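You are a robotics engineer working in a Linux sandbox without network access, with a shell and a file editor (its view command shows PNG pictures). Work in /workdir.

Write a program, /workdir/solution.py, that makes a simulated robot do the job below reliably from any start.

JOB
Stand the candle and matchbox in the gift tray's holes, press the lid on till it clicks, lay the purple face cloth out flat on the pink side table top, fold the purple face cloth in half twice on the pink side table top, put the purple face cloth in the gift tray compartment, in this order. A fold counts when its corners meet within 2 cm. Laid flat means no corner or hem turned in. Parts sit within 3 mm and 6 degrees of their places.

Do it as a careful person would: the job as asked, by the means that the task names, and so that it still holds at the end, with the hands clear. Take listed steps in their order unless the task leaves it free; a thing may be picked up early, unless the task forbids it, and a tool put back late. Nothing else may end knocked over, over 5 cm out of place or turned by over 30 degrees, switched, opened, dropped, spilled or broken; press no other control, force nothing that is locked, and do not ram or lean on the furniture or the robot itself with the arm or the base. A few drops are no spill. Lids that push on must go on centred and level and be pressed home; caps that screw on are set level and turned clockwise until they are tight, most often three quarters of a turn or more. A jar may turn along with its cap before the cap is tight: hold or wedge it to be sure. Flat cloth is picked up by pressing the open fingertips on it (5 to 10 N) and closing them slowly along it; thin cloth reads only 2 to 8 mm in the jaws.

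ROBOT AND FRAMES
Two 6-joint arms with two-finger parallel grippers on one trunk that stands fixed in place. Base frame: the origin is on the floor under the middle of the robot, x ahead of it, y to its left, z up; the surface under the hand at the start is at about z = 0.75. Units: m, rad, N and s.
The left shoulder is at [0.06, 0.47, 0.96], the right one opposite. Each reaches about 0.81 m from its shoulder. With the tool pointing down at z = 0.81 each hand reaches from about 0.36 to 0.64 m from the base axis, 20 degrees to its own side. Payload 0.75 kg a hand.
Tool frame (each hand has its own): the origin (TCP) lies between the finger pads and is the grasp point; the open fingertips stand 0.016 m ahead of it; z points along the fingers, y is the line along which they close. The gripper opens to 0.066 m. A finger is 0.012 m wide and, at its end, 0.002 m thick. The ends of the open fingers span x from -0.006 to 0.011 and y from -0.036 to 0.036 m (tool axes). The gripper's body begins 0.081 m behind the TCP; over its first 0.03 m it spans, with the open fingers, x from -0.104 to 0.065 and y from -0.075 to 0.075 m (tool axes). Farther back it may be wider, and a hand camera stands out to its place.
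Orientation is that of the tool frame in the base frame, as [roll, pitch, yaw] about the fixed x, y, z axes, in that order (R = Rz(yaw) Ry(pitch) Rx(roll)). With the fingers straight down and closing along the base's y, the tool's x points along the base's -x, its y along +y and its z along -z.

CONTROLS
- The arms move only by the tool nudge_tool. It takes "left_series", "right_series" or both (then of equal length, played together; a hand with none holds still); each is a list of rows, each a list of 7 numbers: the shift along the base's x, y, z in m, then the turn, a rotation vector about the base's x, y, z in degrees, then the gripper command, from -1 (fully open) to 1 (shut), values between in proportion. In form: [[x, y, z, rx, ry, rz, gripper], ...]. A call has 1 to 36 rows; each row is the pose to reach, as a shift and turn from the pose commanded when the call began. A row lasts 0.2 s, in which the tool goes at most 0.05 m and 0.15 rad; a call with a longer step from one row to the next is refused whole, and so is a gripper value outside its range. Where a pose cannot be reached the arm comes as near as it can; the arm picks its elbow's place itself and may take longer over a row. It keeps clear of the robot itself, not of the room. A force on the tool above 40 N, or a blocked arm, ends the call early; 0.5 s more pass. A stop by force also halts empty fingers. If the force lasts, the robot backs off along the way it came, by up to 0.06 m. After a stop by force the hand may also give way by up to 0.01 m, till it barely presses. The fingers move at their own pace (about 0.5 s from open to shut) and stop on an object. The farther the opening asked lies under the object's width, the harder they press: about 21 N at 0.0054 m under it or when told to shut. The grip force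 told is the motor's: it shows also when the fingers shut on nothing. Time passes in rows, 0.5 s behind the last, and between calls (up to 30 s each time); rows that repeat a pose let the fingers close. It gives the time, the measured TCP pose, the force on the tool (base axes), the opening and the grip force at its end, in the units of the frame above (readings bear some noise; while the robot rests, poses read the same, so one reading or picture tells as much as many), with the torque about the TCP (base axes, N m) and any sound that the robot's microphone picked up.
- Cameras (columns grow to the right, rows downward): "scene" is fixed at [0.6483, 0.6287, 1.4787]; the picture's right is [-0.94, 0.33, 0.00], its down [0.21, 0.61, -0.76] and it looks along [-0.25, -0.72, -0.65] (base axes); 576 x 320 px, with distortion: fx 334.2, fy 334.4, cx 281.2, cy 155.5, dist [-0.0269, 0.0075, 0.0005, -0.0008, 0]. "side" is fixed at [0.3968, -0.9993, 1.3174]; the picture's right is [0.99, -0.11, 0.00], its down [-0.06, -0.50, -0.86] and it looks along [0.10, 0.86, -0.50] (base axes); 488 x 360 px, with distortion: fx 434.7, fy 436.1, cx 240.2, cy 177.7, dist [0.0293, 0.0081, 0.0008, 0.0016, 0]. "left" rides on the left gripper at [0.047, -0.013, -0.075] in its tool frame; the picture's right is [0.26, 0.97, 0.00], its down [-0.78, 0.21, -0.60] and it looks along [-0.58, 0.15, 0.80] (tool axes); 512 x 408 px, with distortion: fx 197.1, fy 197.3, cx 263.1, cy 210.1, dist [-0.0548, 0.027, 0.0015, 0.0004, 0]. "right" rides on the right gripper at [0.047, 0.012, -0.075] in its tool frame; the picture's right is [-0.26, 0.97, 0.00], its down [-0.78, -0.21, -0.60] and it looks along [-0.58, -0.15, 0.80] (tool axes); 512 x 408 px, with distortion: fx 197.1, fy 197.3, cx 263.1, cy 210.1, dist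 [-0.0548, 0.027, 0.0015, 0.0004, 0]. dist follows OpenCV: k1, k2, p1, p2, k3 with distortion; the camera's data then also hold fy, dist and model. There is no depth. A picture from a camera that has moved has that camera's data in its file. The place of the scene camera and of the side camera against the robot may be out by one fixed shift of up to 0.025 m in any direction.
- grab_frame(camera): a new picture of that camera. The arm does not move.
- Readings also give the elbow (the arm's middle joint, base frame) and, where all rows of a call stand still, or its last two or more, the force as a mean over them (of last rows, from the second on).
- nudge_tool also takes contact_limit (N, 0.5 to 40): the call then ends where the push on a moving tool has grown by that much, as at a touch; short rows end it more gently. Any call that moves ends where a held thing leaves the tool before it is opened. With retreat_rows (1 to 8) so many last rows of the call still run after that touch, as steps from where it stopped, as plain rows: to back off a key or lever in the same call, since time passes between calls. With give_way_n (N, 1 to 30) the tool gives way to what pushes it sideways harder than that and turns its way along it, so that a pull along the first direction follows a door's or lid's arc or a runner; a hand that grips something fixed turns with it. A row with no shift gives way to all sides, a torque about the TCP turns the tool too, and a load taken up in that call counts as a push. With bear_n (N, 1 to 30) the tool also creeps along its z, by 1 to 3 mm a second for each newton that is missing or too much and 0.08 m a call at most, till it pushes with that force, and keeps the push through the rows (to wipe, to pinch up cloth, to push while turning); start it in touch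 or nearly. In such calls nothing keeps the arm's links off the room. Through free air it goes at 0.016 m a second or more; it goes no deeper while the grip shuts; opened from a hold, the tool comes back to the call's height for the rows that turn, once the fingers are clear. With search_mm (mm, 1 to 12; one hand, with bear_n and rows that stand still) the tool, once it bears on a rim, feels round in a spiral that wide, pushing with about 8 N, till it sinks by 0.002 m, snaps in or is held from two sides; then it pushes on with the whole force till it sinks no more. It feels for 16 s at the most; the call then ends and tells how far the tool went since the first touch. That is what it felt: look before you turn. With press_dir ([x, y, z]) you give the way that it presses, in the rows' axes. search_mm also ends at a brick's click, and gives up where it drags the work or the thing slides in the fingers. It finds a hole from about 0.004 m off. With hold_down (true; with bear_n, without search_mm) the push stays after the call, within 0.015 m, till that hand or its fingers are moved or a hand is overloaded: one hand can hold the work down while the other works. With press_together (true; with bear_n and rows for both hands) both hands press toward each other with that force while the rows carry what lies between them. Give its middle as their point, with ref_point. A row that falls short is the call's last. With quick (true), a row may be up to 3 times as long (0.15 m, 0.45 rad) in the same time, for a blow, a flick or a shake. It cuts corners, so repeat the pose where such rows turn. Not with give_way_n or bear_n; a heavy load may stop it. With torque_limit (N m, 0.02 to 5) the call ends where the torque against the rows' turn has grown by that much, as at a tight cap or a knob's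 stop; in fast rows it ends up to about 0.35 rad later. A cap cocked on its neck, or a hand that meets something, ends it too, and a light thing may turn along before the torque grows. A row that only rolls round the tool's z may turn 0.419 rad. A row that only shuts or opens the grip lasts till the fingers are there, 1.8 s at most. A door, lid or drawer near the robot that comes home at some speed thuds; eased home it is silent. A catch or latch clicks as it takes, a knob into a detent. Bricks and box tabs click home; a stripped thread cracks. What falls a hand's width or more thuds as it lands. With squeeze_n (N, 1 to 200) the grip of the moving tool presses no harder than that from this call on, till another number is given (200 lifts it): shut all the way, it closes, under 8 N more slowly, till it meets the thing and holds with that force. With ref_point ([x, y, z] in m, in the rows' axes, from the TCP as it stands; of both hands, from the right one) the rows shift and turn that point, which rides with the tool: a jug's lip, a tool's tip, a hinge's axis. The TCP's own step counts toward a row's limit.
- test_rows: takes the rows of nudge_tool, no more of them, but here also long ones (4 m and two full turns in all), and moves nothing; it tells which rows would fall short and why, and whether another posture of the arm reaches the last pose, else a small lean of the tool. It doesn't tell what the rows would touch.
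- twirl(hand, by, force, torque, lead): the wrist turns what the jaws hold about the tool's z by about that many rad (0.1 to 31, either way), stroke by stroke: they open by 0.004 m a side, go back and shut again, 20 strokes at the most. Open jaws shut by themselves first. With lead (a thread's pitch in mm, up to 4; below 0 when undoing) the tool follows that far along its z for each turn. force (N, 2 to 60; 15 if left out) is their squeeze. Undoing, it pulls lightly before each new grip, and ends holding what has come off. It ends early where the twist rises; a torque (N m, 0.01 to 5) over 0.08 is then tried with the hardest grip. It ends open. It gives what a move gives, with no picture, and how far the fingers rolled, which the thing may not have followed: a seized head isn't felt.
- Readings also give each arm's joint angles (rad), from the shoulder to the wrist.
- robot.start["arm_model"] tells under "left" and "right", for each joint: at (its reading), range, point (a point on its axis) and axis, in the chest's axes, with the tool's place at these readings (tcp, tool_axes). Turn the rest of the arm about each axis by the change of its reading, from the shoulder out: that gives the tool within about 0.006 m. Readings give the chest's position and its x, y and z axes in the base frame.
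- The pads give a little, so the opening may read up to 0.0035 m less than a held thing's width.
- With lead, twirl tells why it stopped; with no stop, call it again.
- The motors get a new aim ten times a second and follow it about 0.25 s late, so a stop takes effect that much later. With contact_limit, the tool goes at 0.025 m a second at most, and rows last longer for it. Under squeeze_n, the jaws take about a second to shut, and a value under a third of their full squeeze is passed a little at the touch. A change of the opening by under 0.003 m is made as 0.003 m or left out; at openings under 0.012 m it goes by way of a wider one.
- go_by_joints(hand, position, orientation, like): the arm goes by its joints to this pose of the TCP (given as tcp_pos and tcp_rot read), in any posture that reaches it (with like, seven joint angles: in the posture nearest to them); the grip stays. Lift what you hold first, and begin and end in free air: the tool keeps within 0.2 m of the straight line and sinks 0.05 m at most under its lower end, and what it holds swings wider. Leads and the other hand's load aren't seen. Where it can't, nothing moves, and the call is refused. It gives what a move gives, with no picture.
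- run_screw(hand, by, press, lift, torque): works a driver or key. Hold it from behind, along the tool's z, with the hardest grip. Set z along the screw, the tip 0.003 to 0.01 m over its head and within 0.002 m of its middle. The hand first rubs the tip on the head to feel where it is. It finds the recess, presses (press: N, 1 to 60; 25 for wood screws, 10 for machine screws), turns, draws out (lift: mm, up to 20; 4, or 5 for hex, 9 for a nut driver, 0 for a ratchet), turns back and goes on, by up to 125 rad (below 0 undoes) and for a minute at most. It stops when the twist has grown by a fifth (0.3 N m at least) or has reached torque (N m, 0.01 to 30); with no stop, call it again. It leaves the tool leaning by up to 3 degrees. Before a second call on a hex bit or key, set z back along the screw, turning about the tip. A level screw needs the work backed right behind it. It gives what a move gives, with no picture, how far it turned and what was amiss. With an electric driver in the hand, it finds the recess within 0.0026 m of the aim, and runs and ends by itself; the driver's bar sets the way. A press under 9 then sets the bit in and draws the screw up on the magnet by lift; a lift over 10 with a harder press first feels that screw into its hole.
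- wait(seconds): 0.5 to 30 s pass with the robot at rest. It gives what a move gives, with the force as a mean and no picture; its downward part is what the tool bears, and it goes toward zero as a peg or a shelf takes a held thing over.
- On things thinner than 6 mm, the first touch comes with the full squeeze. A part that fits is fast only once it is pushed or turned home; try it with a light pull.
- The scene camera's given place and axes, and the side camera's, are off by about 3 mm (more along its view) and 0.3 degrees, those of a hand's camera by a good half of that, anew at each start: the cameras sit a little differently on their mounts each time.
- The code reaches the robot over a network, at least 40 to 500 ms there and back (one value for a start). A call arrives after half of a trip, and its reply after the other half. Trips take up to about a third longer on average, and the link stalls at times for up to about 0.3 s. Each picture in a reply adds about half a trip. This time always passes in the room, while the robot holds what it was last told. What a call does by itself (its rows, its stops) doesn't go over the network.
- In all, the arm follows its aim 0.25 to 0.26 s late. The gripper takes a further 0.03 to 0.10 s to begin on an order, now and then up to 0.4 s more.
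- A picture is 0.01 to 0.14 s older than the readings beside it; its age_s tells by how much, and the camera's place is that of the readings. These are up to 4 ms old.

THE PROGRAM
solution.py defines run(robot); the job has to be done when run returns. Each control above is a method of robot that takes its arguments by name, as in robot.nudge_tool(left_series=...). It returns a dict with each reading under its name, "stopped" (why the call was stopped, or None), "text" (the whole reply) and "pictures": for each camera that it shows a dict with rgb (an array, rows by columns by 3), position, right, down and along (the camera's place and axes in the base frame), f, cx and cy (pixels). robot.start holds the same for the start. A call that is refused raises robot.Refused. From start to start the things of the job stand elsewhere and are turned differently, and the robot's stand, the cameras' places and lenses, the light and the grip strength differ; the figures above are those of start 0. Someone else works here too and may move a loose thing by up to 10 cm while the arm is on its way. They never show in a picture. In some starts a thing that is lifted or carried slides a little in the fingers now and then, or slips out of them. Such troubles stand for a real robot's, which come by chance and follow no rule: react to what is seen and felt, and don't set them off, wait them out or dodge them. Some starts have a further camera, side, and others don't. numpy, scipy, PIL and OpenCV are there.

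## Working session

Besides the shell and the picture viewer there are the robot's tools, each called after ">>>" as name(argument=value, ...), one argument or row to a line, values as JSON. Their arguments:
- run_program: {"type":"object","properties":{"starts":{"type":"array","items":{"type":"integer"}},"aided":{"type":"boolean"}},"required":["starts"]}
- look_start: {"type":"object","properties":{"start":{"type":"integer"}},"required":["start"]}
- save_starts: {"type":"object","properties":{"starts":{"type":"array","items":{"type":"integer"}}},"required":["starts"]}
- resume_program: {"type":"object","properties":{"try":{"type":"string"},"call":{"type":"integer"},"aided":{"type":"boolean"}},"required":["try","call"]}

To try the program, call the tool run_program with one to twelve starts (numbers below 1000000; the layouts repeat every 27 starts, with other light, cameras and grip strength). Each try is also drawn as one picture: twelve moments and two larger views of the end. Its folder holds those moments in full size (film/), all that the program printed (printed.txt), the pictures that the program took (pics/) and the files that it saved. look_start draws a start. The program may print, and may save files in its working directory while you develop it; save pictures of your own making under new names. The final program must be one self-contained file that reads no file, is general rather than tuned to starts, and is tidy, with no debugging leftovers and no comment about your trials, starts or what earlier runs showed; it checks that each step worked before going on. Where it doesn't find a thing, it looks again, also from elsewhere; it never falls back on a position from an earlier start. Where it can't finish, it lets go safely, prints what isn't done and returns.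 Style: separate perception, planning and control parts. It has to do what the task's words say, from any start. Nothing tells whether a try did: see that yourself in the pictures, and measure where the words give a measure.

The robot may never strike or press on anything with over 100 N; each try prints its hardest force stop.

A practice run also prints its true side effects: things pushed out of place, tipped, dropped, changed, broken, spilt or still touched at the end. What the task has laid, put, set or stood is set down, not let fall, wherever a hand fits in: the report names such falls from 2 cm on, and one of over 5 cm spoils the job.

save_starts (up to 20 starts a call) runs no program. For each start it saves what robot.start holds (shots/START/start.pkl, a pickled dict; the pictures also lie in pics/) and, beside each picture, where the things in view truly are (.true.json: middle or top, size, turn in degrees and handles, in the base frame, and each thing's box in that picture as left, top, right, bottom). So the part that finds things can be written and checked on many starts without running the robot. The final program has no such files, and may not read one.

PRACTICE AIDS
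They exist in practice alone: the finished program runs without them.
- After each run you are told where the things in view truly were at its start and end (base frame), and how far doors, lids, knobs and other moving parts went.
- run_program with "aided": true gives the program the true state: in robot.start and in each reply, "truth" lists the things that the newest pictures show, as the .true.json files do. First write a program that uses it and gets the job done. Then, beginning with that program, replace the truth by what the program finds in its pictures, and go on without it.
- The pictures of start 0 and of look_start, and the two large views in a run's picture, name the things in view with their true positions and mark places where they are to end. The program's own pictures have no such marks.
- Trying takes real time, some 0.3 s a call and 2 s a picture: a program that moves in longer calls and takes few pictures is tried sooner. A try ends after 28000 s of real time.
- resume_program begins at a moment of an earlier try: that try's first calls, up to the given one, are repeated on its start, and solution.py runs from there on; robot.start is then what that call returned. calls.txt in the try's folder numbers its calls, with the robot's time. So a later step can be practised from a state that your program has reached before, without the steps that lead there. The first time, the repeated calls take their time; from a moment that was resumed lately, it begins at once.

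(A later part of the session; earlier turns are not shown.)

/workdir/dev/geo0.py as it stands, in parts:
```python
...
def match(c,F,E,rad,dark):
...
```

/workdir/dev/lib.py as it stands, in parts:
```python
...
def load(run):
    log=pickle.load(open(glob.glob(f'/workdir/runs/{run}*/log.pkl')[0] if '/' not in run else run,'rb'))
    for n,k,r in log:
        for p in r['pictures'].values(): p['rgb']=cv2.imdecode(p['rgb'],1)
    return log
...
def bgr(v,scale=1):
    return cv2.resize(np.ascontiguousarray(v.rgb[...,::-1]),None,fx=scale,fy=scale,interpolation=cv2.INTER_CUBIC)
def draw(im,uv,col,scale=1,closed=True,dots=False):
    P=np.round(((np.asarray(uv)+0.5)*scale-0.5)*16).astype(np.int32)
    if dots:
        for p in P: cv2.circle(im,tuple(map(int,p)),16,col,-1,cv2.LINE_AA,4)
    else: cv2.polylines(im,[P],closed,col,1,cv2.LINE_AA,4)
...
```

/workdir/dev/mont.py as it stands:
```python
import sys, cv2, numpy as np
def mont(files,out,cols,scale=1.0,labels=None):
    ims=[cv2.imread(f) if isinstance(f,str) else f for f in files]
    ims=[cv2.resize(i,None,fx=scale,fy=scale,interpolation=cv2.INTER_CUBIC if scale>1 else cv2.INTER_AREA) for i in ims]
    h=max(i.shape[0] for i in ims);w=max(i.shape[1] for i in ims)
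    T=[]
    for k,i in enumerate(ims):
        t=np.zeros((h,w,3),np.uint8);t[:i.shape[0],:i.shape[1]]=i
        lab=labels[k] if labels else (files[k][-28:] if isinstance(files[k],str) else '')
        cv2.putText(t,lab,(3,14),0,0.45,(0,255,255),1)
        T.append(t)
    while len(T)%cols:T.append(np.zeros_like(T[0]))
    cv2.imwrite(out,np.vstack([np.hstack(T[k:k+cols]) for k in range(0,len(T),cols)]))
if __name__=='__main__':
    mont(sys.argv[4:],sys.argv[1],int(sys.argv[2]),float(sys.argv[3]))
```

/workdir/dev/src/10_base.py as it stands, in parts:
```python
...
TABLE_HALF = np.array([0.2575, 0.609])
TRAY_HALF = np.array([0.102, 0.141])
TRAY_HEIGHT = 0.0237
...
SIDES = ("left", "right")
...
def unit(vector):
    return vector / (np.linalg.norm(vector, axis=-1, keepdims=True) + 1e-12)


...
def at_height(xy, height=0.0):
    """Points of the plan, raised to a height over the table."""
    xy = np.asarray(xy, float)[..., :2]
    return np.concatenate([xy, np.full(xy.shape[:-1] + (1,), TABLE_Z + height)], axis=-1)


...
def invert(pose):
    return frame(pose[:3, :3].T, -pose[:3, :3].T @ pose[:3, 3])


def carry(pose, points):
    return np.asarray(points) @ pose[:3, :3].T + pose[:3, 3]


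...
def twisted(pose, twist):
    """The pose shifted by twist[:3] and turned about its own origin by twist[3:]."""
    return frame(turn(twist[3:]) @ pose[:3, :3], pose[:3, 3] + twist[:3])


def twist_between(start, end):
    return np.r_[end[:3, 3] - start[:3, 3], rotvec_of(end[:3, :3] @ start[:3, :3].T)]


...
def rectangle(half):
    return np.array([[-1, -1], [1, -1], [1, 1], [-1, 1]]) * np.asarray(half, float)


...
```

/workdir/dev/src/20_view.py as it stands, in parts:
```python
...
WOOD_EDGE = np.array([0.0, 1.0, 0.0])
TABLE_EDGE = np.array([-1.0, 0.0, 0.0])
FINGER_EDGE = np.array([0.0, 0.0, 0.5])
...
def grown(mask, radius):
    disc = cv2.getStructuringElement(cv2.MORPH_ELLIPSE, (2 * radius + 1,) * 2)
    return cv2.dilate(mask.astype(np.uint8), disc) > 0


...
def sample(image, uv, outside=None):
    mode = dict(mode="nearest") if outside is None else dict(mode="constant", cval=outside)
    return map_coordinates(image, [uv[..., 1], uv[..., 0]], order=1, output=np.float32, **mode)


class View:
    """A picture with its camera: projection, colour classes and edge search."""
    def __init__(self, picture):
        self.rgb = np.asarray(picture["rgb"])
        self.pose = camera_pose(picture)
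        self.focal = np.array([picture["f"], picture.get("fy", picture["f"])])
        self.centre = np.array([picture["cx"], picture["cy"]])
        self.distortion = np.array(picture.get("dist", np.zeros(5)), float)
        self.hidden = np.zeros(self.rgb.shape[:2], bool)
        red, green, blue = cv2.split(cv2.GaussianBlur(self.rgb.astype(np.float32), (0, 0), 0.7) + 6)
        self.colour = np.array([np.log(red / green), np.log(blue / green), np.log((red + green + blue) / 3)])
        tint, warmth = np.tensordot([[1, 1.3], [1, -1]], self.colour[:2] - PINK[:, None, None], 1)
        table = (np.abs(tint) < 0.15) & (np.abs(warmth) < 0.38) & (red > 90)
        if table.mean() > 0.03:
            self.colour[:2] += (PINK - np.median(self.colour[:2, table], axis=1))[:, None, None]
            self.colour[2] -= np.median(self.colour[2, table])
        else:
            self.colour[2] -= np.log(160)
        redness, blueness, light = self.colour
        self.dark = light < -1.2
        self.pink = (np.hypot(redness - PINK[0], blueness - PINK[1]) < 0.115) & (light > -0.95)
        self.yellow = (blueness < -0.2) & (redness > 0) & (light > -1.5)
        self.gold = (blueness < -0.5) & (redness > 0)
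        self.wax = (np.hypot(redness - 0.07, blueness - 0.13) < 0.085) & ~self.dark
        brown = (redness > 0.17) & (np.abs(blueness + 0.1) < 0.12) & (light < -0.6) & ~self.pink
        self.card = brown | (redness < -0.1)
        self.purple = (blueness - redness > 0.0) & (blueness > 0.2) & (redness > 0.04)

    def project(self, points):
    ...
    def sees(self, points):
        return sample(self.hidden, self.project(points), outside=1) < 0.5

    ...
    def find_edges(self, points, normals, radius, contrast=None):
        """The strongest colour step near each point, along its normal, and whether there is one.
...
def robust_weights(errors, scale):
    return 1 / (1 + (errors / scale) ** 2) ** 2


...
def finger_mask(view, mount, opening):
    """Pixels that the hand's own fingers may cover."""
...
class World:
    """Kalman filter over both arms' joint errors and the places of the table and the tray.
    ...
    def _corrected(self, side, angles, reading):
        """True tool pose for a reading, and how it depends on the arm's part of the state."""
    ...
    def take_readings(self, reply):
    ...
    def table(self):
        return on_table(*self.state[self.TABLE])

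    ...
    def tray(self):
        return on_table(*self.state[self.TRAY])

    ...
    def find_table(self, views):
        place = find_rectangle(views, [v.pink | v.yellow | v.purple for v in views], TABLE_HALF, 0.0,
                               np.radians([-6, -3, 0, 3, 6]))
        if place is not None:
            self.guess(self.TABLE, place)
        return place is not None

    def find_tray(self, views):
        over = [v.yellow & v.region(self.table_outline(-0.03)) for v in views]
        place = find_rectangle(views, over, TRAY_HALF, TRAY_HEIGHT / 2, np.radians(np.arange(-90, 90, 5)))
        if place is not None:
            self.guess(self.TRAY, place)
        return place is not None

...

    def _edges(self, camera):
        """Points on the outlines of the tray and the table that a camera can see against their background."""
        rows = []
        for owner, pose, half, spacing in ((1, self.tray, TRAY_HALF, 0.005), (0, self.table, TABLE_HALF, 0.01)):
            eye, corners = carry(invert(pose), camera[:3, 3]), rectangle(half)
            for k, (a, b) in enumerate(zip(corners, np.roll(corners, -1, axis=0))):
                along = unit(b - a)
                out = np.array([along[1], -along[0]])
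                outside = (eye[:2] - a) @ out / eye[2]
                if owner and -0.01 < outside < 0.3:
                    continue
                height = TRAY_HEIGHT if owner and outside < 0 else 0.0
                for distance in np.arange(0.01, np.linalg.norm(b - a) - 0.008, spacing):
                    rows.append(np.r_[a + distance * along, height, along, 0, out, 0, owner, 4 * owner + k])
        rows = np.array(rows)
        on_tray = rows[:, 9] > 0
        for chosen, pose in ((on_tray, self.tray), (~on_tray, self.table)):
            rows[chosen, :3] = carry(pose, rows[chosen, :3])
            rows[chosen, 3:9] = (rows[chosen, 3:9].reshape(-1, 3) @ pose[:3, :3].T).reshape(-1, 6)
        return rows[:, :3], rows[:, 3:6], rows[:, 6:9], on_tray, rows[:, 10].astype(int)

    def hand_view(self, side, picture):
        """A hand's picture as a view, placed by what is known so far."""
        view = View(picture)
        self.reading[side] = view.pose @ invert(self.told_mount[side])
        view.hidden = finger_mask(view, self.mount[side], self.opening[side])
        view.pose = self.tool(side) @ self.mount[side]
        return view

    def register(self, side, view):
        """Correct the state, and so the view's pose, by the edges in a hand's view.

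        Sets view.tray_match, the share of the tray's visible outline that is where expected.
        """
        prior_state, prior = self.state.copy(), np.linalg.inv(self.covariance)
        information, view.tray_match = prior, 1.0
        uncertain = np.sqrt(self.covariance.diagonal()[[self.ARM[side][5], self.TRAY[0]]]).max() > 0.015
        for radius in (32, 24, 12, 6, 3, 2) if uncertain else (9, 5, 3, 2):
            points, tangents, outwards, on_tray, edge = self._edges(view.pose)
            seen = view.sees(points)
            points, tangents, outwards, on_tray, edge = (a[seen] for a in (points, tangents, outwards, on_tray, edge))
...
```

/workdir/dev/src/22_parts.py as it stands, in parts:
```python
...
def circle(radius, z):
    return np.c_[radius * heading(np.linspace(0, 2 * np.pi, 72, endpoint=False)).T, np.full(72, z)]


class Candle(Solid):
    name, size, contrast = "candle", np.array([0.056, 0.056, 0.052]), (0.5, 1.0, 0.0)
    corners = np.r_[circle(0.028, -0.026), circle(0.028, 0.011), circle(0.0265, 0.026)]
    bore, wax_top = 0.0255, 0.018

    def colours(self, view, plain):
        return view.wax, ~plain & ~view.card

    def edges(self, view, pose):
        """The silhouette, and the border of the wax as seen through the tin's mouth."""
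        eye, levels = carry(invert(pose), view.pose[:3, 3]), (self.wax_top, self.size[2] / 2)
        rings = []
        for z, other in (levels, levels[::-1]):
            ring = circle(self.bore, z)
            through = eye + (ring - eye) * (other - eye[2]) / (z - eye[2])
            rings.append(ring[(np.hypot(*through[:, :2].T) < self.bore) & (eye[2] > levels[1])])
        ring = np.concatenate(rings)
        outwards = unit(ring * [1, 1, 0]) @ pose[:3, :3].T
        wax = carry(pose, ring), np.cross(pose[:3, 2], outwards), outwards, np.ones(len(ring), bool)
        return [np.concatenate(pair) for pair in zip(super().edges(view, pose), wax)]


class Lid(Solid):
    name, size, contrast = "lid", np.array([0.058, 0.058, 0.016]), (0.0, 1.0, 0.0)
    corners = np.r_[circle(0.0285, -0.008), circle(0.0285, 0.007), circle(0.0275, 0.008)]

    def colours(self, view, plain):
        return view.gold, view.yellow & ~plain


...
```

View /workdir/dev/m.png

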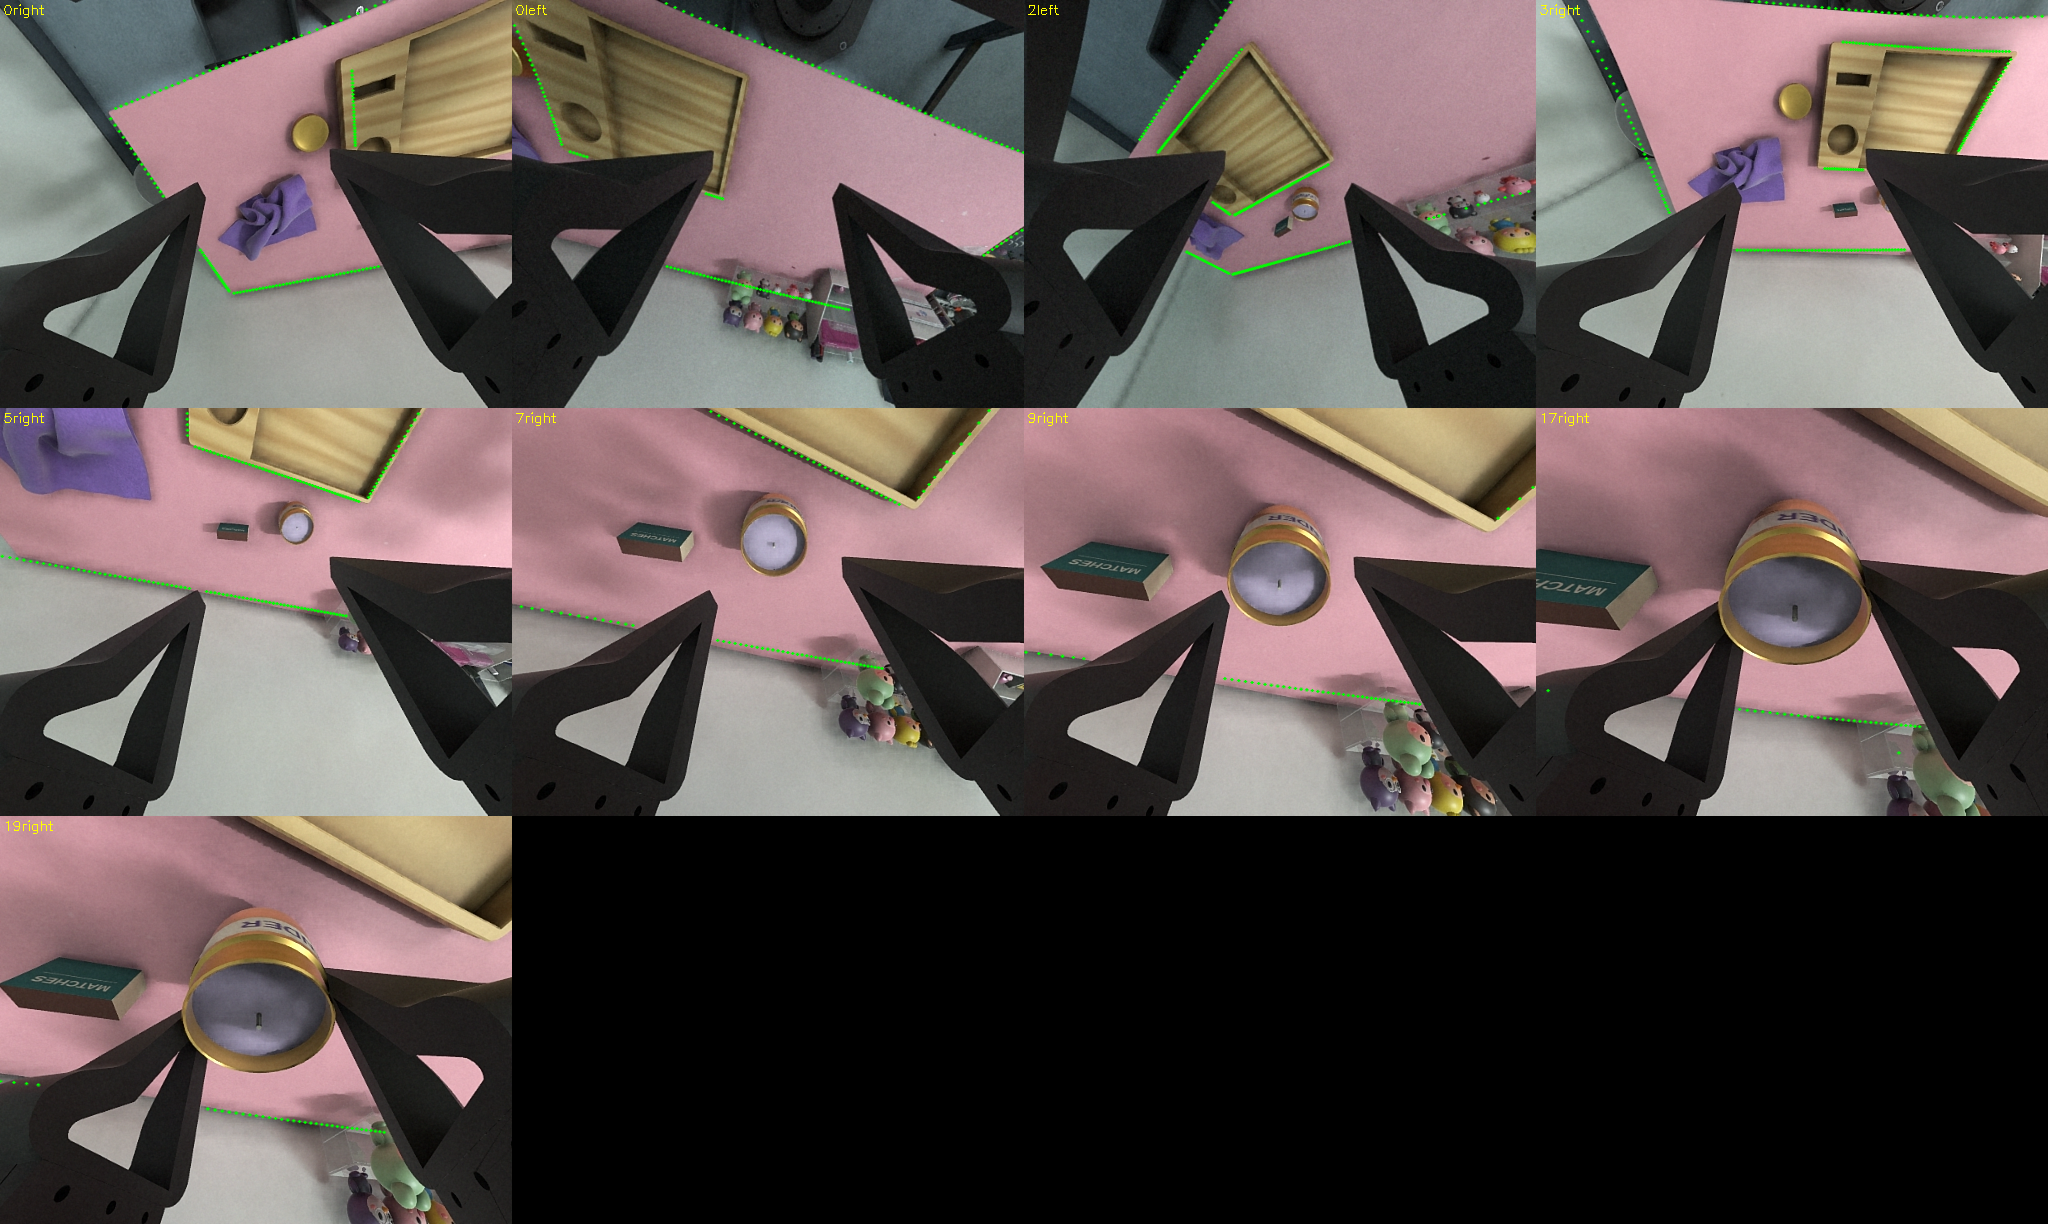

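```bash
cd /workdir; python3 - <<'EOF'
p='dev/src/20_view.py'; s=open(p).read()
a=s.index('    def _edges(self, camera):')
s=s[:a]+'''    def _edges(self, camera):
        """Points on the outlines of the tray and of the table near it, as a camera sees them.

        Each comes with its tangent and outward direction and the number of its edge, the tray's from 4 on.
        """
        rows = []
        for first, pose, half, spacing in ((0, self.table, TABLE_HALF, 0.01), (4, self.tray, TRAY_HALF, 0.005)):
            eye, corners = carry(invert(pose), camera[:3, 3]), rectangle(half)
            for k, (a, b) in enumerate(zip(corners, np.roll(corners, -1, axis=0))):
                along = unit(b - a)
                out = np.array([along[1], -along[0]])
                outside = (eye[:2] - a) @ out / eye[2]
                if first and 0.02 < outside < 0.25:
                    continue
                distances = np.arange(0.01, np.linalg.norm(b - a) - 0.008, spacing)[:, None]
                points = carry(pose, np.r_[a, TRAY_HEIGHT * (first and outside < 0.1)] + distances * np.r_[along, 0])
                rows += [np.r_[point, pose[:3, :2] @ along, pose[:3, :2] @ out, first + k] for point in points]
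        rows = np.array(rows)
        rows = rows[np.abs(carry(invert(self.table), rows[:, :3] - self.tray[:3, 3] + self.table[:3, 3])[:, 1]) < 0.6]
        return rows[:, :3], rows[:, 3:6], rows[:, 6:9], rows[:, 9].astype(int)

    def hand_view(self, side, picture):
        """A hand's picture as a view, placed by what is known so far."""
        view = View(picture)
        self.reading[side] = view.pose @ invert(self.told_mount[side])
        view.side, view.angles, view.reading = side, self.angles[side], self.reading[side]
        view.hidden = finger_mask(view, self.mount[side], self.opening[side])
        view.pose = self.tool(side) @ self.mount[side]
        return view

    def _match_edges(self, view, radius):
        """Pair the outlines with a view's edges. Returns a function that gives their normal equations."""
        edges = self._edges(view.pose)
        free = view.sees(edges[0]) & (sample(view.covered | grown(view.purple, 3), view.project(edges[0])) < 0.5)
        points, tangents, outwards, edge = (values[free] for values in edges)
        on_tray, normals = edge >= 4, view.normals(points, tangents, outwards)
        pixels, found = view.find_edges(points, normals, radius, np.where(on_tray[:, None], WOOD_EDGE, TABLE_EDGE))
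        inside, outside = (sample(view.pink, pixels + step * normals) > 0.5 for step in (-2.5, 2.5))
        found &= np.where(on_tray, sample(view.yellow, pixels - 2.5 * normals) > 0.5, inside & ~outside)
        variance = 0.4 ** 2 + np.bincount(edge, found, 8)[edge] * np.where(on_tray, 0.08, 0.25) ** 2 + (radius / 8) ** 2
        local = np.where(on_tray[:, None], carry(invert(self.tray), points), carry(invert(self.table), points))

        def equations():
            tool, effect = self._corrected(view.side, view.angles, view.reading)
            view.pose = tool @ self.mount[view.side]
            now = np.where(on_tray[:, None], carry(self.tray, local), carry(self.table, local))
            errors, slopes = np.sum((view.project(now) - pixels) * normals, axis=1), view.slopes(now, normals)
            jacobian = np.zeros((len(now), 36))
            jacobian[:, self.ARM[view.side]] = -np.c_[slopes, np.cross(now - tool[:3, 3], slopes)] @ effect
            for chosen, index in ((on_tray, self.TRAY), (~on_tray, self.TABLE)):
                spin = np.cross(now - at_height(self.state[index[:2]]), slopes)[:, 2]
                jacobian[:, index] = np.c_[slopes[:, :2], spin] * chosen[:, None]
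            good = found & (np.abs(errors) < 1.3)
            view.tray_match, view.table_match = (good[chosen].mean() if chosen.sum() > 25 else 1.0
                                                 for chosen in (on_tray, ~on_tray))
            weighted = jacobian.T * found * robust_weights(errors, 0.6 * radius) / variance
            return np.c_[weighted @ jacobian, weighted @ errors]

        return equations

    def register(self, views, radii=(9, 5, 3, 2)):
        """Correct the state, and so the views' poses, by the edges in views from the hands.

        Each view's tray_match then tells what share of the tray's visible outline is where expected.
        """
        prior_state, prior = self.state.copy(), np.linalg.inv(self.covariance)
        for radius in radii:
            for view in views:
                view.pose = self._corrected(view.side, view.angles, view.reading)[0] @ self.mount[view.side]
            matches = [self._match_edges(view, radius) for view in views]
            for _ in range(3):
                system = np.c_[prior, prior @ (self.state - prior_state)] + sum(match() for match in matches)
                self.state -= np.linalg.solve(system[:, :-1], system[:, -1])
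        self.covariance = np.linalg.inv(system[:, :-1])
        self.covariance[self.TRAY, self.TRAY] += np.array([2e-4, 2e-4, 1e-3]) ** 2

    def calibrate(self, views):
        """A first fit to several views at once, from far off. Tells whether they all agree with it."""
        covariance = self.covariance
        self.register(views, (32, 32, 24, 16, 12, 8, 5, 3))
        self.covariance = np.linalg.inv(np.linalg.inv(covariance) + 0.1 * np.linalg.inv(self.covariance))
        return min(view.tray_match for view in views) > 0.5

'''
s=s.replace('''        self.hidden = np.zeros(self.rgb.shape[:2], bool)
''','''        self.hidden = self.covered = np.zeros(self.rgb.shape[:2], bool)
''')
open(p,'w').write(s)
p='dev/src/22_parts.py'; s=open(p).read()
s=s.replace('circle(0.028, -0.026), circle(0.028, 0.011), circle(0.0265, 0.026)','circle(0.0276, -0.026), circle(0.028, 0.0127), circle(0.0261, 0.026)').replace('0.0255, 0.018','0.0248, 0.0178')
s=s.replace('circle(0.0285, -0.008), circle(0.0285, 0.007), circle(0.0275, 0.008)','circle(0.0284, -0.008), circle(0.0288, 0.0073)')
open(p,'w').write(s)
EOF
cat > dev/t21.py <<'EOF'
exec(open('dev/lib.py').read())
log=load(sys.argv[1]); s=log[0][2]; ns=[int(a) for a in sys.argv[2:]]
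w=World(s); views=[View(s['pictures']['scene'])]+[w.hand_view(h,s['pictures'][h]) for h in SIDES]
w.find_table(views); w.find_tray(views); T=[];Lb=[]; first=views[1:]
def show(v,n):
    if n in ns:
        im=bgr(v); P=w._edges(v.pose)[0]; draw(im,v.project(P[v.sees(P)]),(0,255,0),dots=True); T.append(im); Lb.append(f'{n}{v.side}')
def reg(h,v,n):
    a=w.tool(h); w.register([v]); b=w.tool(h); e=twist_between(a,b)
    _,J=w._corrected(h,w.angles[h],w.reading[h]); i=w.ARM[h]; sd=np.sqrt(np.diag(J@w.covariance[np.ix_(i,i)]@J.T))
    print(n,h[0],'change',e[:3]*1e3,np.degrees(e[3:]),'sd z',(sd[2]*1e3).round(1),'off',np.round(w.state[i][:9]*1e3),'play',np.round(w.state[i][9:]*1e3),round(v.tray_match,2),round(v.table_match,2))
    show(v,n)
for n,(k,m,r) in enumerate(log[1:max(ns)+1],1):
    if k=='nudge_tool': w.take_readings(r)
    elif k=='grab_frame' and m['camera'] in SIDES:
        h=m['camera']; v=w.hand_view(h,r['pictures'][h])
        if len(first)<4:
            first.append(v)
            if len(first)==4:
                t0=time.time(); print(w.calibrate(first),[(round(v.tray_match,2),round(v.table_match,2)) for v in first],w.state[30:]*1e3,time.time()-t0)
                for v in first: show(v,0)
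        else: reg(h,v,n)
print(w.state[30:]*1e3)
mont(T,'dev/m.png',4,1,Lb)
EOF
python3 dev/t21.py 005_start1 0 35; python3 dev/t21.py 005_start8 0 35;  python3 dev/t21.py 005_start22 0 2 3 5 7 9 17
```

```text
True [(1.0, 1.0), (np.float64(1.0), np.float64(0.98)), (np.float64(0.99), np.float64(0.85)), (np.float64(0.99), np.float64(0.94))] [ 519.1   -63.67   16.83  404.67 -188.89   12.82] 0.44554996490478516
5 r change [-3.94  1.49  4.85] [ 0.63  0.2  -1.02] sd z 0.5 off [ -8. -14.   3.  12.   1. -56.  -4.   1.  -6.] play [-0. -2. -1.  2.  1.  2.] 0.99 0.69
7 r change [-2.21  3.67 -0.63] [ 0.02  0.16 -0.05] sd z 0.9 off [ -3. -11.  -4.  10.   4. -47.  -4.   1.  -5.] play [ 2. -1. -0.  2.  1.  2.] 1.0 0.5
9 r change [-0.09 -0.04 -0.1 ] [-0.03  0.02  0.01] sd z 0.8 off [ -3. -11.  -5.  10.   5. -47.  -4.   1.  -5.] play [ 2. -0.  0.  2.  1.  1.] 1.0 0.46
13 r change [0.16 0.2  0.28] [ 0.09 -0.03 -0.03] sd z 0.9 off [ -3. -11.  -4.  11.   4. -47.  -4.   1.  -5.] play [ 2. -0. -0.  2.  0.  1.] 1.0 0.39
15 r change [-0.08 -0.05 -0.18] [-0.02  0.02 -0.  ] sd z 1.0 off [ -3. -11.  -4.  11.   4. -47.  -4.   1.  -5.] play [ 2. -0. -0.  2.  0.  1.] 1.0 0.22
18 r change [-7.41 -3.96 -2.34] [-0.06  0.1   0.08] sd z 0.8 off [ -5. -28.  26.  13. -15. -51.  -7.   3.  -6.] play [ 1.  2.  5.  1. -0.  1.] 0.73 0.15
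22 r change [0.23 0.13 1.2 ] [ 0.11 -0.39  0.14] sd z 0.7 off [ -5. -32.  29.  12. -19. -53.  -7.   2.  -6.] play [ 1.  0.  3.  0. -2.  0.] 0.76 0.82
29 r change [ 0.33 -0.14  0.25] [ 0.01 -0.01 -0.04] sd z 0.7 off [ -5. -31.  28.  12. -19. -53.  -7.   1.  -6.] play [ 0. -0.  2.  0. -1.  0.] 0.78 0.84
33 r change [-2.72  2.95  1.17] [ 0.01 -0.18  0.78] sd z 0.4 off [ -3. -41.  36.  13. -21. -56.  -9.   1.  -7.] play [ 7.  1. -2.  3. -1. -6.] 0.8 0.96
35 r change [ 0.03 -2.56 -1.81] [-0.68  0.04  0.2 ] sd z 0.6 off [ -2. -38.  38.   9. -23. -50.  -8.   3.  -8.] play [ 1.  2.  2. -6. -0. -4.] 0.94 0.96
[ 528.55  -60.81   -3.71  408.31 -185.87   -6.74]
True [(np.float64(1.0), np.float64(0.63)), (np.float64(0.92), np.float64(0.99)), (np.float64(0.96), np.float64(0.86)), (np.float64(0.97), np.float64(1.0))] [ 483.65  -54.47   23.07  368.52 -179.02   22.06] 0.4300520420074463
5 r change [-8.47  1.61 16.37] [ 0.56 -0.92 -0.97] sd z 0.5 off [-20.  13. -36.  57.   6. -50.  -4.   5.   1.] play [ 1. -4. -3.  4.  2.  0.] 0.99 0.66
7 r change [-2.47 -0.09 -2.43] [-0.27  0.07  0.04] sd z 0.8 off [-16.  11. -25.  56.  -2. -42.  -2.   7.   3.] play [ 0.  1.  3. -0.  0. -2.] 1.0 0.95
9 r change [ 0.4   0.21 -0.36] [ 0.   -0.08  0.12] sd z 0.6 off [-16.  12. -26.  56.  -3. -43.  -2.   8.   2.] play [ 1.  1.  3. -1. -1. -2.] 1.0 1.0
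15 r change [ 0.01 -0.01 -0.08] [ 0.01 -0.    0.  ] sd z 0.8 off [-16.  13. -25.  56.  -3. -43.  -2.   8.   2.] play [ 0.  0.  1. -0. -1. -2.] 1.0 0.95
17 r change [-0.26  0.03 -0.23] [-0.01  0.04  0.1 ] sd z 0.6 off [-16.  13. -25.  56.  -3. -44.  -1.   8.   2.] play [ 1.  1.  1. -1. -0. -2.] 1.0 0.95
22 r change [ 0.21 -0.36  0.01] [-0.03  0.01 -0.04] sd z 0.8 off [-17.  13. -25.  56.  -3. -44.  -1.   8.   2.] play [-0.  0.  0. -1.  0. -1.] 0.62 0.95
26 r change [-0.16 -0.16 -0.14] [-0.02  0.04 -0.06] sd z 0.8 off [-17.  13. -25.  56.  -3. -44.  -1.   8.   2.] play [-0.  0.  1. -1.  0. -0.] 0.63 1.0
33 r change [-0.48 -1.04 -0.12] [-0.05  0.   -0.12] sd z 0.8 off [-17.  12. -22.  56.  -4. -43.  -1.   9.   2.] play [-1. -1.  2. -1. -0.  1.] 0.9 0.98
[ 491.85  -57.36   10.28  371.14 -175.6     1.75]
True [(np.float64(0.9), np.float64(0.68)), (np.float64(0.79), np.float64(0.89)), (np.float64(0.99), np.float64(0.88)), (np.float64(1.0), np.float64(0.77))] [ 530.11  -54.73   -7.49  412.36 -178.84   -7.26] 0.4595761299133301
5 r change [-6.02  5.77  0.77] [-0.21  0.3  -0.77] sd z 0.5 off [-16.   7.  16.  33.  -7.  33.  19.   1.  -3.] play [-1. -0.  0.  0.  0.  0.] 0.99 0.46
7 r change [-2.04  0.16 -4.14] [-0.55  0.66 -0.  ] sd z 0.9 off [-14.   6.  10.  30.   3.  36.  13.   2.  -3.] play [ 1.  3.  1.  0.  1. -0.] 1.0 0.5
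9 r change [-1.54 -0.55 -2.47] [-0.44  0.44  0.01] sd z 0.7 off [-12.   6.   6.  28.  10.  38.  11.   3.  -2.] play [ 1.  3.  2. -0.  3. -1.] 1.0 0.69
17 r change [-0.99 -0.15 -2.05] [-0.09  0.29 -0.03] sd z 0.9 off [-12.   6.   5.  29.  11.  38.  10.   3.  -3.] play [ 0.  2.  2.  1.  2. -0.] 1.0 0.75
[ 529.16  -58.45  -18.03  408.3  -180.57  -23.64]
```

```bash
cd /workdir; cat > dev/t22.py <<'EOF'
exec(open('dev/lib.py').read())
from scipy.optimize import least_squares
from scipy.sparse import lil_matrix
def gather(log,stop=10**9):
    s=log[0][2]; w=World(s); views=[View(s['pictures']['scene'])]+[w.hand_view(h,s['pictures'][h]) for h in SIDES]
    w.find_table(views); w.find_tray(views); first=views[1:]; out=[]
    for n,(k,m,r) in enumerate(log[1:stop],1):
        if k=='nudge_tool': w.take_readings(r)
        elif k=='grab_frame' and m['camera'] in SIDES:
            h=m['camera']; v=w.hand_view(h,r['pictures'][h])
            if len(first)<4:
                first.append(v)
                if len(first)==4: w.calibrate(first)
                continue
            w.register([v]); P,T,O,E=w._edges(v.pose); ok=v.sees(P); P,T,O,E=P[ok],T[ok],O[ok],E[ok]
            N=v.normals(P,T,O); px,f=v.find_edges(P,N,3,np.where((E>=4)[:,None],WOOD_EDGE,TABLE_EDGE))
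            ins,outs=(sample(v.pink,px+st*N)>0.5 for st in (-2.5,2.5)); f&=np.where(E>=4,outs&(sample(v.yellow,px-2.5*N)>0.5),ins&~outs)
            loc=np.where((E>=4)[:,None],carry(invert(w.tray),P),carry(invert(w.table),P)); v.rgb=v.colour=None
            out.append((v,loc[f],E[f],N[f],px[f]))
    return w,out
def old(st):
    l=pickle.load(open(f'runs/004_start{st}/log.pkl','rb'))
    return [('start',{},l[0][1])]+[('nudge_tool',m,r) if k=='move' else ('grab_frame',{'camera':list(r['pictures'])[0]},r) for k,r,m in l[1:]]
S=[gather(old(0)),gather(old(8)),gather(load('005_start1'),27),gather(load('005_start8'),30),gather(load('005_start22'),30)]
pickle.dump(S,open('dev/ba.pkl','wb'))
EOF
python3 dev/t22.py; cat > dev/t23.py <<'EOF'
exec(open('dev/lib.py').read())
S=pickle.load(open('dev/ba.pkl','rb'))
OUT=np.array([[0,-1,0],[1,0,0],[0,1,0],[-1,0,0]]*2,float)
# globals: 0-7 edge shifts (m), 8 tray top z, 9 pixel bias table, 10 pixel bias tray
NG=11; per=[]; n=NG
for w,o in S: per.append(n); n+=36+12+6*len(o)
x=np.zeros(n); sd=np.ones(n); sd[:8]=0.003; sd[8]=0.001; sd[9:11]=0.5; sd[[0,3]]=1e-5
if 'fix' in sys.argv: sd[:NG]=1e-6
for (w,o),b in zip(S,per):
    x[b:b+36]=w.state; sd[b:b+30]=np.tile(np.r_[w.OFFSET_SD,w.SAG_SD,w.PLAY_SD*1e-3],2); sd[b+36:b+48]=np.tile([5e-4]*3+[0.003]*3,2); sd[b+48:b+48+6*len(o)]=np.tile(w.PLAY_SD,len(o)); sd[b+30:b+36]=10
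def res(w,b,k,item,x):
    v,loc,E,N,px=item; h=v.side; w.state=x[b:b+36].copy(); w.state[w.ARM[h][9:]]=x[b+48+6*k:b+54+6*k]
    m=x[b+36+6*(h=='right'):b+42+6*(h=='right')]
    v.pose=w._corrected(h,v.angles,v.reading)[0]@twisted(w.mount[h],m)
    L=loc+OUT[E]*x[E][:,None]; L[:,2]+=(L[:,2]>0.01)*x[8]
    P=np.where((E>=4)[:,None],carry(w.tray,L),carry(w.table,L))
    return np.sum((v.project(P)-px)*N,1)+np.where(E>=4,x[10],x[9])
for it in range(4):
    H=np.diag(1/sd**2); g=x/sd**2; R={e:[] for e in range(8)}
    for (w,o),b in zip(S,per):
        for k,item in enumerate(o):
            h=item[0].side; idx=np.r_[0:NG,b+w.ARM[h][:9],b+30:b+36,b+36+6*(h=='right'):b+42+6*(h=='right'),b+48+6*k:b+54+6*k]
            r=res(w,b,k,item,x); J=np.zeros((len(r),len(idx)))
            for j,i in enumerate(idx):
                y=x.copy(); y[i]+=1e-5; J[:,j]=(res(w,b,k,item,y)-r)/1e-5
            W=robust_weights(r,1.0)/(0.3**2+np.bincount(item[2],minlength=8)[item[2]]*0.06**2)
            H[np.ix_(idx,idx)]+=(J.T*W)@J; g[idx]+=(J.T*W)@r
            for e in range(8):
                if (item[2]==e).sum()>8: R[e].append(np.median(r[item[2]==e]))
    x-=np.linalg.solve(H,g)
C=np.sqrt(np.diag(np.linalg.inv(H)))
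print('globals',x[:9]*1e3,x[9:11],'\n sd',C[:9]*1e3,C[9:11]); print({e:(len(r),np.round(np.mean(r),2),np.round(np.std(r),2)) for e,r in R.items() if r})
for (w,o),b in zip(S,per):
    pl=x[b+48:b+48+6*len(o)].reshape(-1,6); print('L',np.round(x[b:b+9]*1e3),'R',np.round(x[b+15:b+24]*1e3),'geo',x[b+30:b+36]*1e3,'\n   mount',x[b+36:b+48]*1e3,'play',np.sqrt((pl**2).mean(0))*1e3)
EOF
python3 dev/t23.py
```

```text
globals [0.   6.24 0.   0.   0.11 0.56 1.43 0.8  0.76] [ 0.07 -0.48] 
 sd [0.01 0.74 3.   0.01 2.11 2.11 2.11 2.1  0.15] [0.11 0.07]
{0: (29, np.float64(0.0), np.float64(0.07)), 1: (88, np.float64(-0.01), np.float64(0.09)), 3: (21, np.float64(0.1), np.float64(0.47)), 4: (25, np.float64(-0.02), np.float64(0.06)), 5: (58, np.float64(0.02), np.float64(0.22)), 6: (29, np.float64(0.01), np.float64(0.05)), 7: (16, np.float64(0.01), np.float64(0.18))}
L [ 17.  -0.  -3. -41.  19.  29.  -2.   4.  -1.] R [  1. -10.   6.  -2.  22.  87.  -4.  -0.   1.] geo [ 524.21  -61.23   -2.41  407.17 -182.01   -5.17] 
   mount [-0.35 -0.28  0.78 -0.64  0.31  0.55 -0.32  0.21 -0.13  1.66 -1.68 -0.19] play [1.47 1.07 1.56 1.41 2.04 1.81]
L [-21.   3.   3.  27.  20.  59.  11.   4.  -6.] R [-15.   7. -12.  58. -10. -47.   6.  -3.   0.] geo [ 483.95  -55.42    5.01  366.28 -177.92    3.72] 
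   mount [ 0.58  0.2   1.41  1.61  4.05 -0.78 -0.1   0.05  0.15  0.19 -1.55 -0.22] play [1.09 1.47 1.67 2.67 1.79 1.88]
L [0. 0. 0. 0. 0. 0. 0. 0. 0.] R [ -0.   2.   3.   8. -21. -65.   1.   1.   0.] geo [ 528.93  -50.67   12.25  415.23 -179.85   14.19] 
   mount [ 0.    0.    0.    0.    0.    0.    0.   -0.    0.    0.07 -0.11 -0.15] play [0.11 0.17 0.24 0.79 0.42 0.66]
L [0. 0. 0. 0. 0. 0. 0. 0. 0.] R [  0.  -1.   3.  55. -16. -31.   2.  -0.  -2.] geo [ 471.32  -50.28    9.07  359.49 -173.54    4.51] 
   mount [ 0.    0.    0.    0.    0.    0.    0.01 -0.03  0.06 -2.21 -0.   -0.02] play [0.51 0.24 0.64 0.8  1.07 1.41]
L [0. 0. 0. 0. 0. 0. 0. 0. 0.] R [ 0.  5. -4. 20. -0. 32.  1.  1. -0.] geo [ 524.62  -50.62   -3.83  409.76 -176.6    -4.24] 
   mount [ 0.    0.    0.    0.    0.    0.    0.    0.    0.   -0.48 -0.02  0.08] play [0.19 0.21 0.39 1.6  0.79 1.01]
```

```bash
cd /workdir; sed -i 's/^TABLE_HALF = .*/TABLE_HALF = np.array([0.2605, 0.61])/; s/^TRAY_HALF = .*/TRAY_HALF = np.array([0.1025, 0.1416])/; s/^TRAY_HEIGHT = .*/TRAY_HEIGHT = 0.0243/' dev/src/10_base.py
python3 - <<'EOF'
p='/workdir/dev/src/20_view.py'; s=open(p).read()
s=s.replace('''inside & ~outside)
''','''inside & ~outside)
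        pixels += WOOD_EDGE_BIAS * on_tray[:, None] * normals
''')
s=s.replace('''TABLE_EDGE = ''','''WOOD_EDGE_BIAS = 0.45
TABLE_EDGE = ''',1)
open(p,'w').write(s)
EOF
for s in 1 8 22; do python3 dev/t21.py 005_start$s 0 2 3 5 7 9 17 26 | sed 's/np.float64//g' | cut -c1-170; done
```

```text
True [(1.0, 1.0), ((1.0), (0.99)), ((0.99), (0.86)), ((0.99), (0.95))] [ 525.21  -63.33   13.93  407.48 -188.82   12.28] 0.42857933044433594
5 r change [-2.59  0.03  3.05] [ 0.41  0.39 -0.67] sd z 0.5 off [ -7. -13.   3.   9.  -2. -57.  -0.   0.  -5.] play [ 0. -2. -1.  2.  1.  1.] 0.95 0.96
7 r change [-1.86  2.74 -1.41] [ 0.03  0.24 -0.13] sd z 0.9 off [ -3. -11.  -3.   8.   1. -49.  -2.  -0.  -5.] play [ 2. -0.  0.  2.  1.  1.] 1.0 0.49
9 r change [-0.18 -0.18 -0.93] [-0.05  0.08 -0.02] sd z 0.8 off [ -3. -11.  -3.   8.   1. -49.  -2.  -0.  -5.] play [2. 0. 1. 2. 1. 1.] 1.0 0.39
13 r change [ 0.02  0.22 -0.33] [ 0.12  0.04 -0.06] sd z 0.9 off [ -3. -11.  -3.   9.   0. -49.  -3.   0.  -5.] play [ 1.  0.  0.  2. -0.  1.] 1.0 0.45
15 r change [-0.05 -0.06 -0.04] [-0.03  0.01  0.01] sd z 1.0 off [ -3. -12.  -3.   9.   0. -49.  -3.  -0.  -5.] play [1. 0. 0. 2. 0. 1.] 1.0 0.23
18 r change [-8.21 -4.58 -2.02] [-0.05 -0.05  0.17] sd z 0.7 off [ -5. -33.  32.  11. -23. -54.  -6.   2.  -6.] play [ 1.  1.  5.  1. -1. -0.] 0.75 0.22
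22 r change [0.84 0.22 0.98] [ 0.05 -0.23  0.07] sd z 0.7 off [ -5. -34.  32.  11. -23. -54.  -7.   1.  -6.] play [ 0.  0.  3. -0. -2. -0.] 0.76 0.86
[ 532.13  -61.     -5.62  410.39 -185.21   -1.45]
True [((1.0), (0.61)), ((0.96), (0.97)), ((0.96), (0.86)), ((0.97), (1.0))] [ 491.48  -55.7    14.33  372.43 -179.84   15.8 ] 0.4388570785522461
5 r change [-7.5  -0.05 14.19] [ 0.3  -0.57 -0.75] sd z 0.5 off [-23.  10. -32.  55.   2. -50.  -2.   4.   1.] play [ 1. -4. -2.  3.  2.  0.] 0.98 0.96
7 r change [-2.26 -0.24 -2.83] [-0.15  0.03 -0.19] sd z 0.8 off [-20.   9. -21.  55.  -7. -41.  -0.   7.   1.] play [-0.  1.  3. -1. -1. -1.] 0.97 1.0
9 r change [ 0.95  0.4  -0.78] [ 0.03 -0.03  0.08] sd z 0.6 off [-20.  12. -24.  55.  -7. -42.   1.   7.   1.] play [-0.  2.  2. -0. -2. -2.] 1.0 0.98
15 r change [-0.23 -0.09 -0.33] [ 0.01  0.05 -0.02] sd z 0.8 off [-20.  13. -23.  56.  -7. -43.   1.   7.   1.] play [-0.  1.  1. -0. -1. -2.] 1.0 1.0
17 r change [-0.18  0.06 -0.28] [0.01 0.02 0.08] sd z 0.6 off [-20.  13. -23.  56.  -8. -43.   1.   7.   1.] play [-0.  1.  1. -0. -1. -2.] 1.0 0.95
22 r change [ 0.04 -0.79  0.28] [-0.05  0.02  0.02] sd z 0.8 off [-20.  12. -22.  56.  -7. -44.   1.   7.   1.] play [-1.  0.  0. -1.  0. -2.] 0.6 0.95
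26 r change [-0.23 -0.2  -0.13] [-0.01  0.05 -0.06] sd z 0.8 off [-20.  12. -21.  56.  -7. -44.   1.   7.   1.] play [-1.  0.  0. -1.  1. -1.] 0.65 1.0
[ 496.19  -58.59    0.31  372.66 -176.75   -3.86]
True [((0.83), (0.69)), ((0.8), (0.92)), ((0.99), (0.86)), ((0.99), (0.9))] [ 536.99  -57.13  -14.26  415.32 -179.95  -14.41] 0.48363566398620605
5 r change [-3.97  2.26  1.39] [-0.3   0.21 -0.45] sd z 0.5 off [-18.   4.  12.  28.  -5.  32.  16.   1.  -2.] play [-0. -0.  0. -0.  0.  0.] 0.99 0.8
7 r change [-1.27 -0.4  -3.85] [-0.48  0.55  0.02] sd z 0.8 off [-17.   2.   7.  26.   4.  34.  11.   2.  -2.] play [ 1.  3.  1. -0. -0. -0.] 0.98 0.63
9 r change [-1.17 -0.46 -2.41] [-0.32  0.37  0.  ] sd z 0.7 off [-17.   2.   4.  25.   8.  35.   9.   3.  -2.] play [ 1.  3.  2. -0.  2. -1.] 1.0 0.68
17 r change [-0.93 -0.09 -1.96] [-0.06  0.28 -0.04] sd z 0.9 off [-17.   3.   3.  25.   9.  35.   8.   3.  -2.] play [0. 2. 2. 1. 1. 0.] 1.0 0.71
19 r change [ 0.11 -0.59 -0.55] [-0.13  0.01  0.04] sd z 0.8 off [-17.   3.   2.  25.   9.  34.   8.   3.  -2.] play [ 0.  2.  2. -0.  1. -0.] 1.0 0.61
24 r change [-2.03  0.14 -0.56] [ 0.05 -0.22  0.38] sd z 0.8 off [-15.  -4.  13.  24.  -0.  32.   6.   4.  -3.] play [ 2.  0.  1. -1. -1. -1.] 0.61 0.98
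[ 535.78  -62.01  -20.66  412.38 -183.05  -21.6 ]
```

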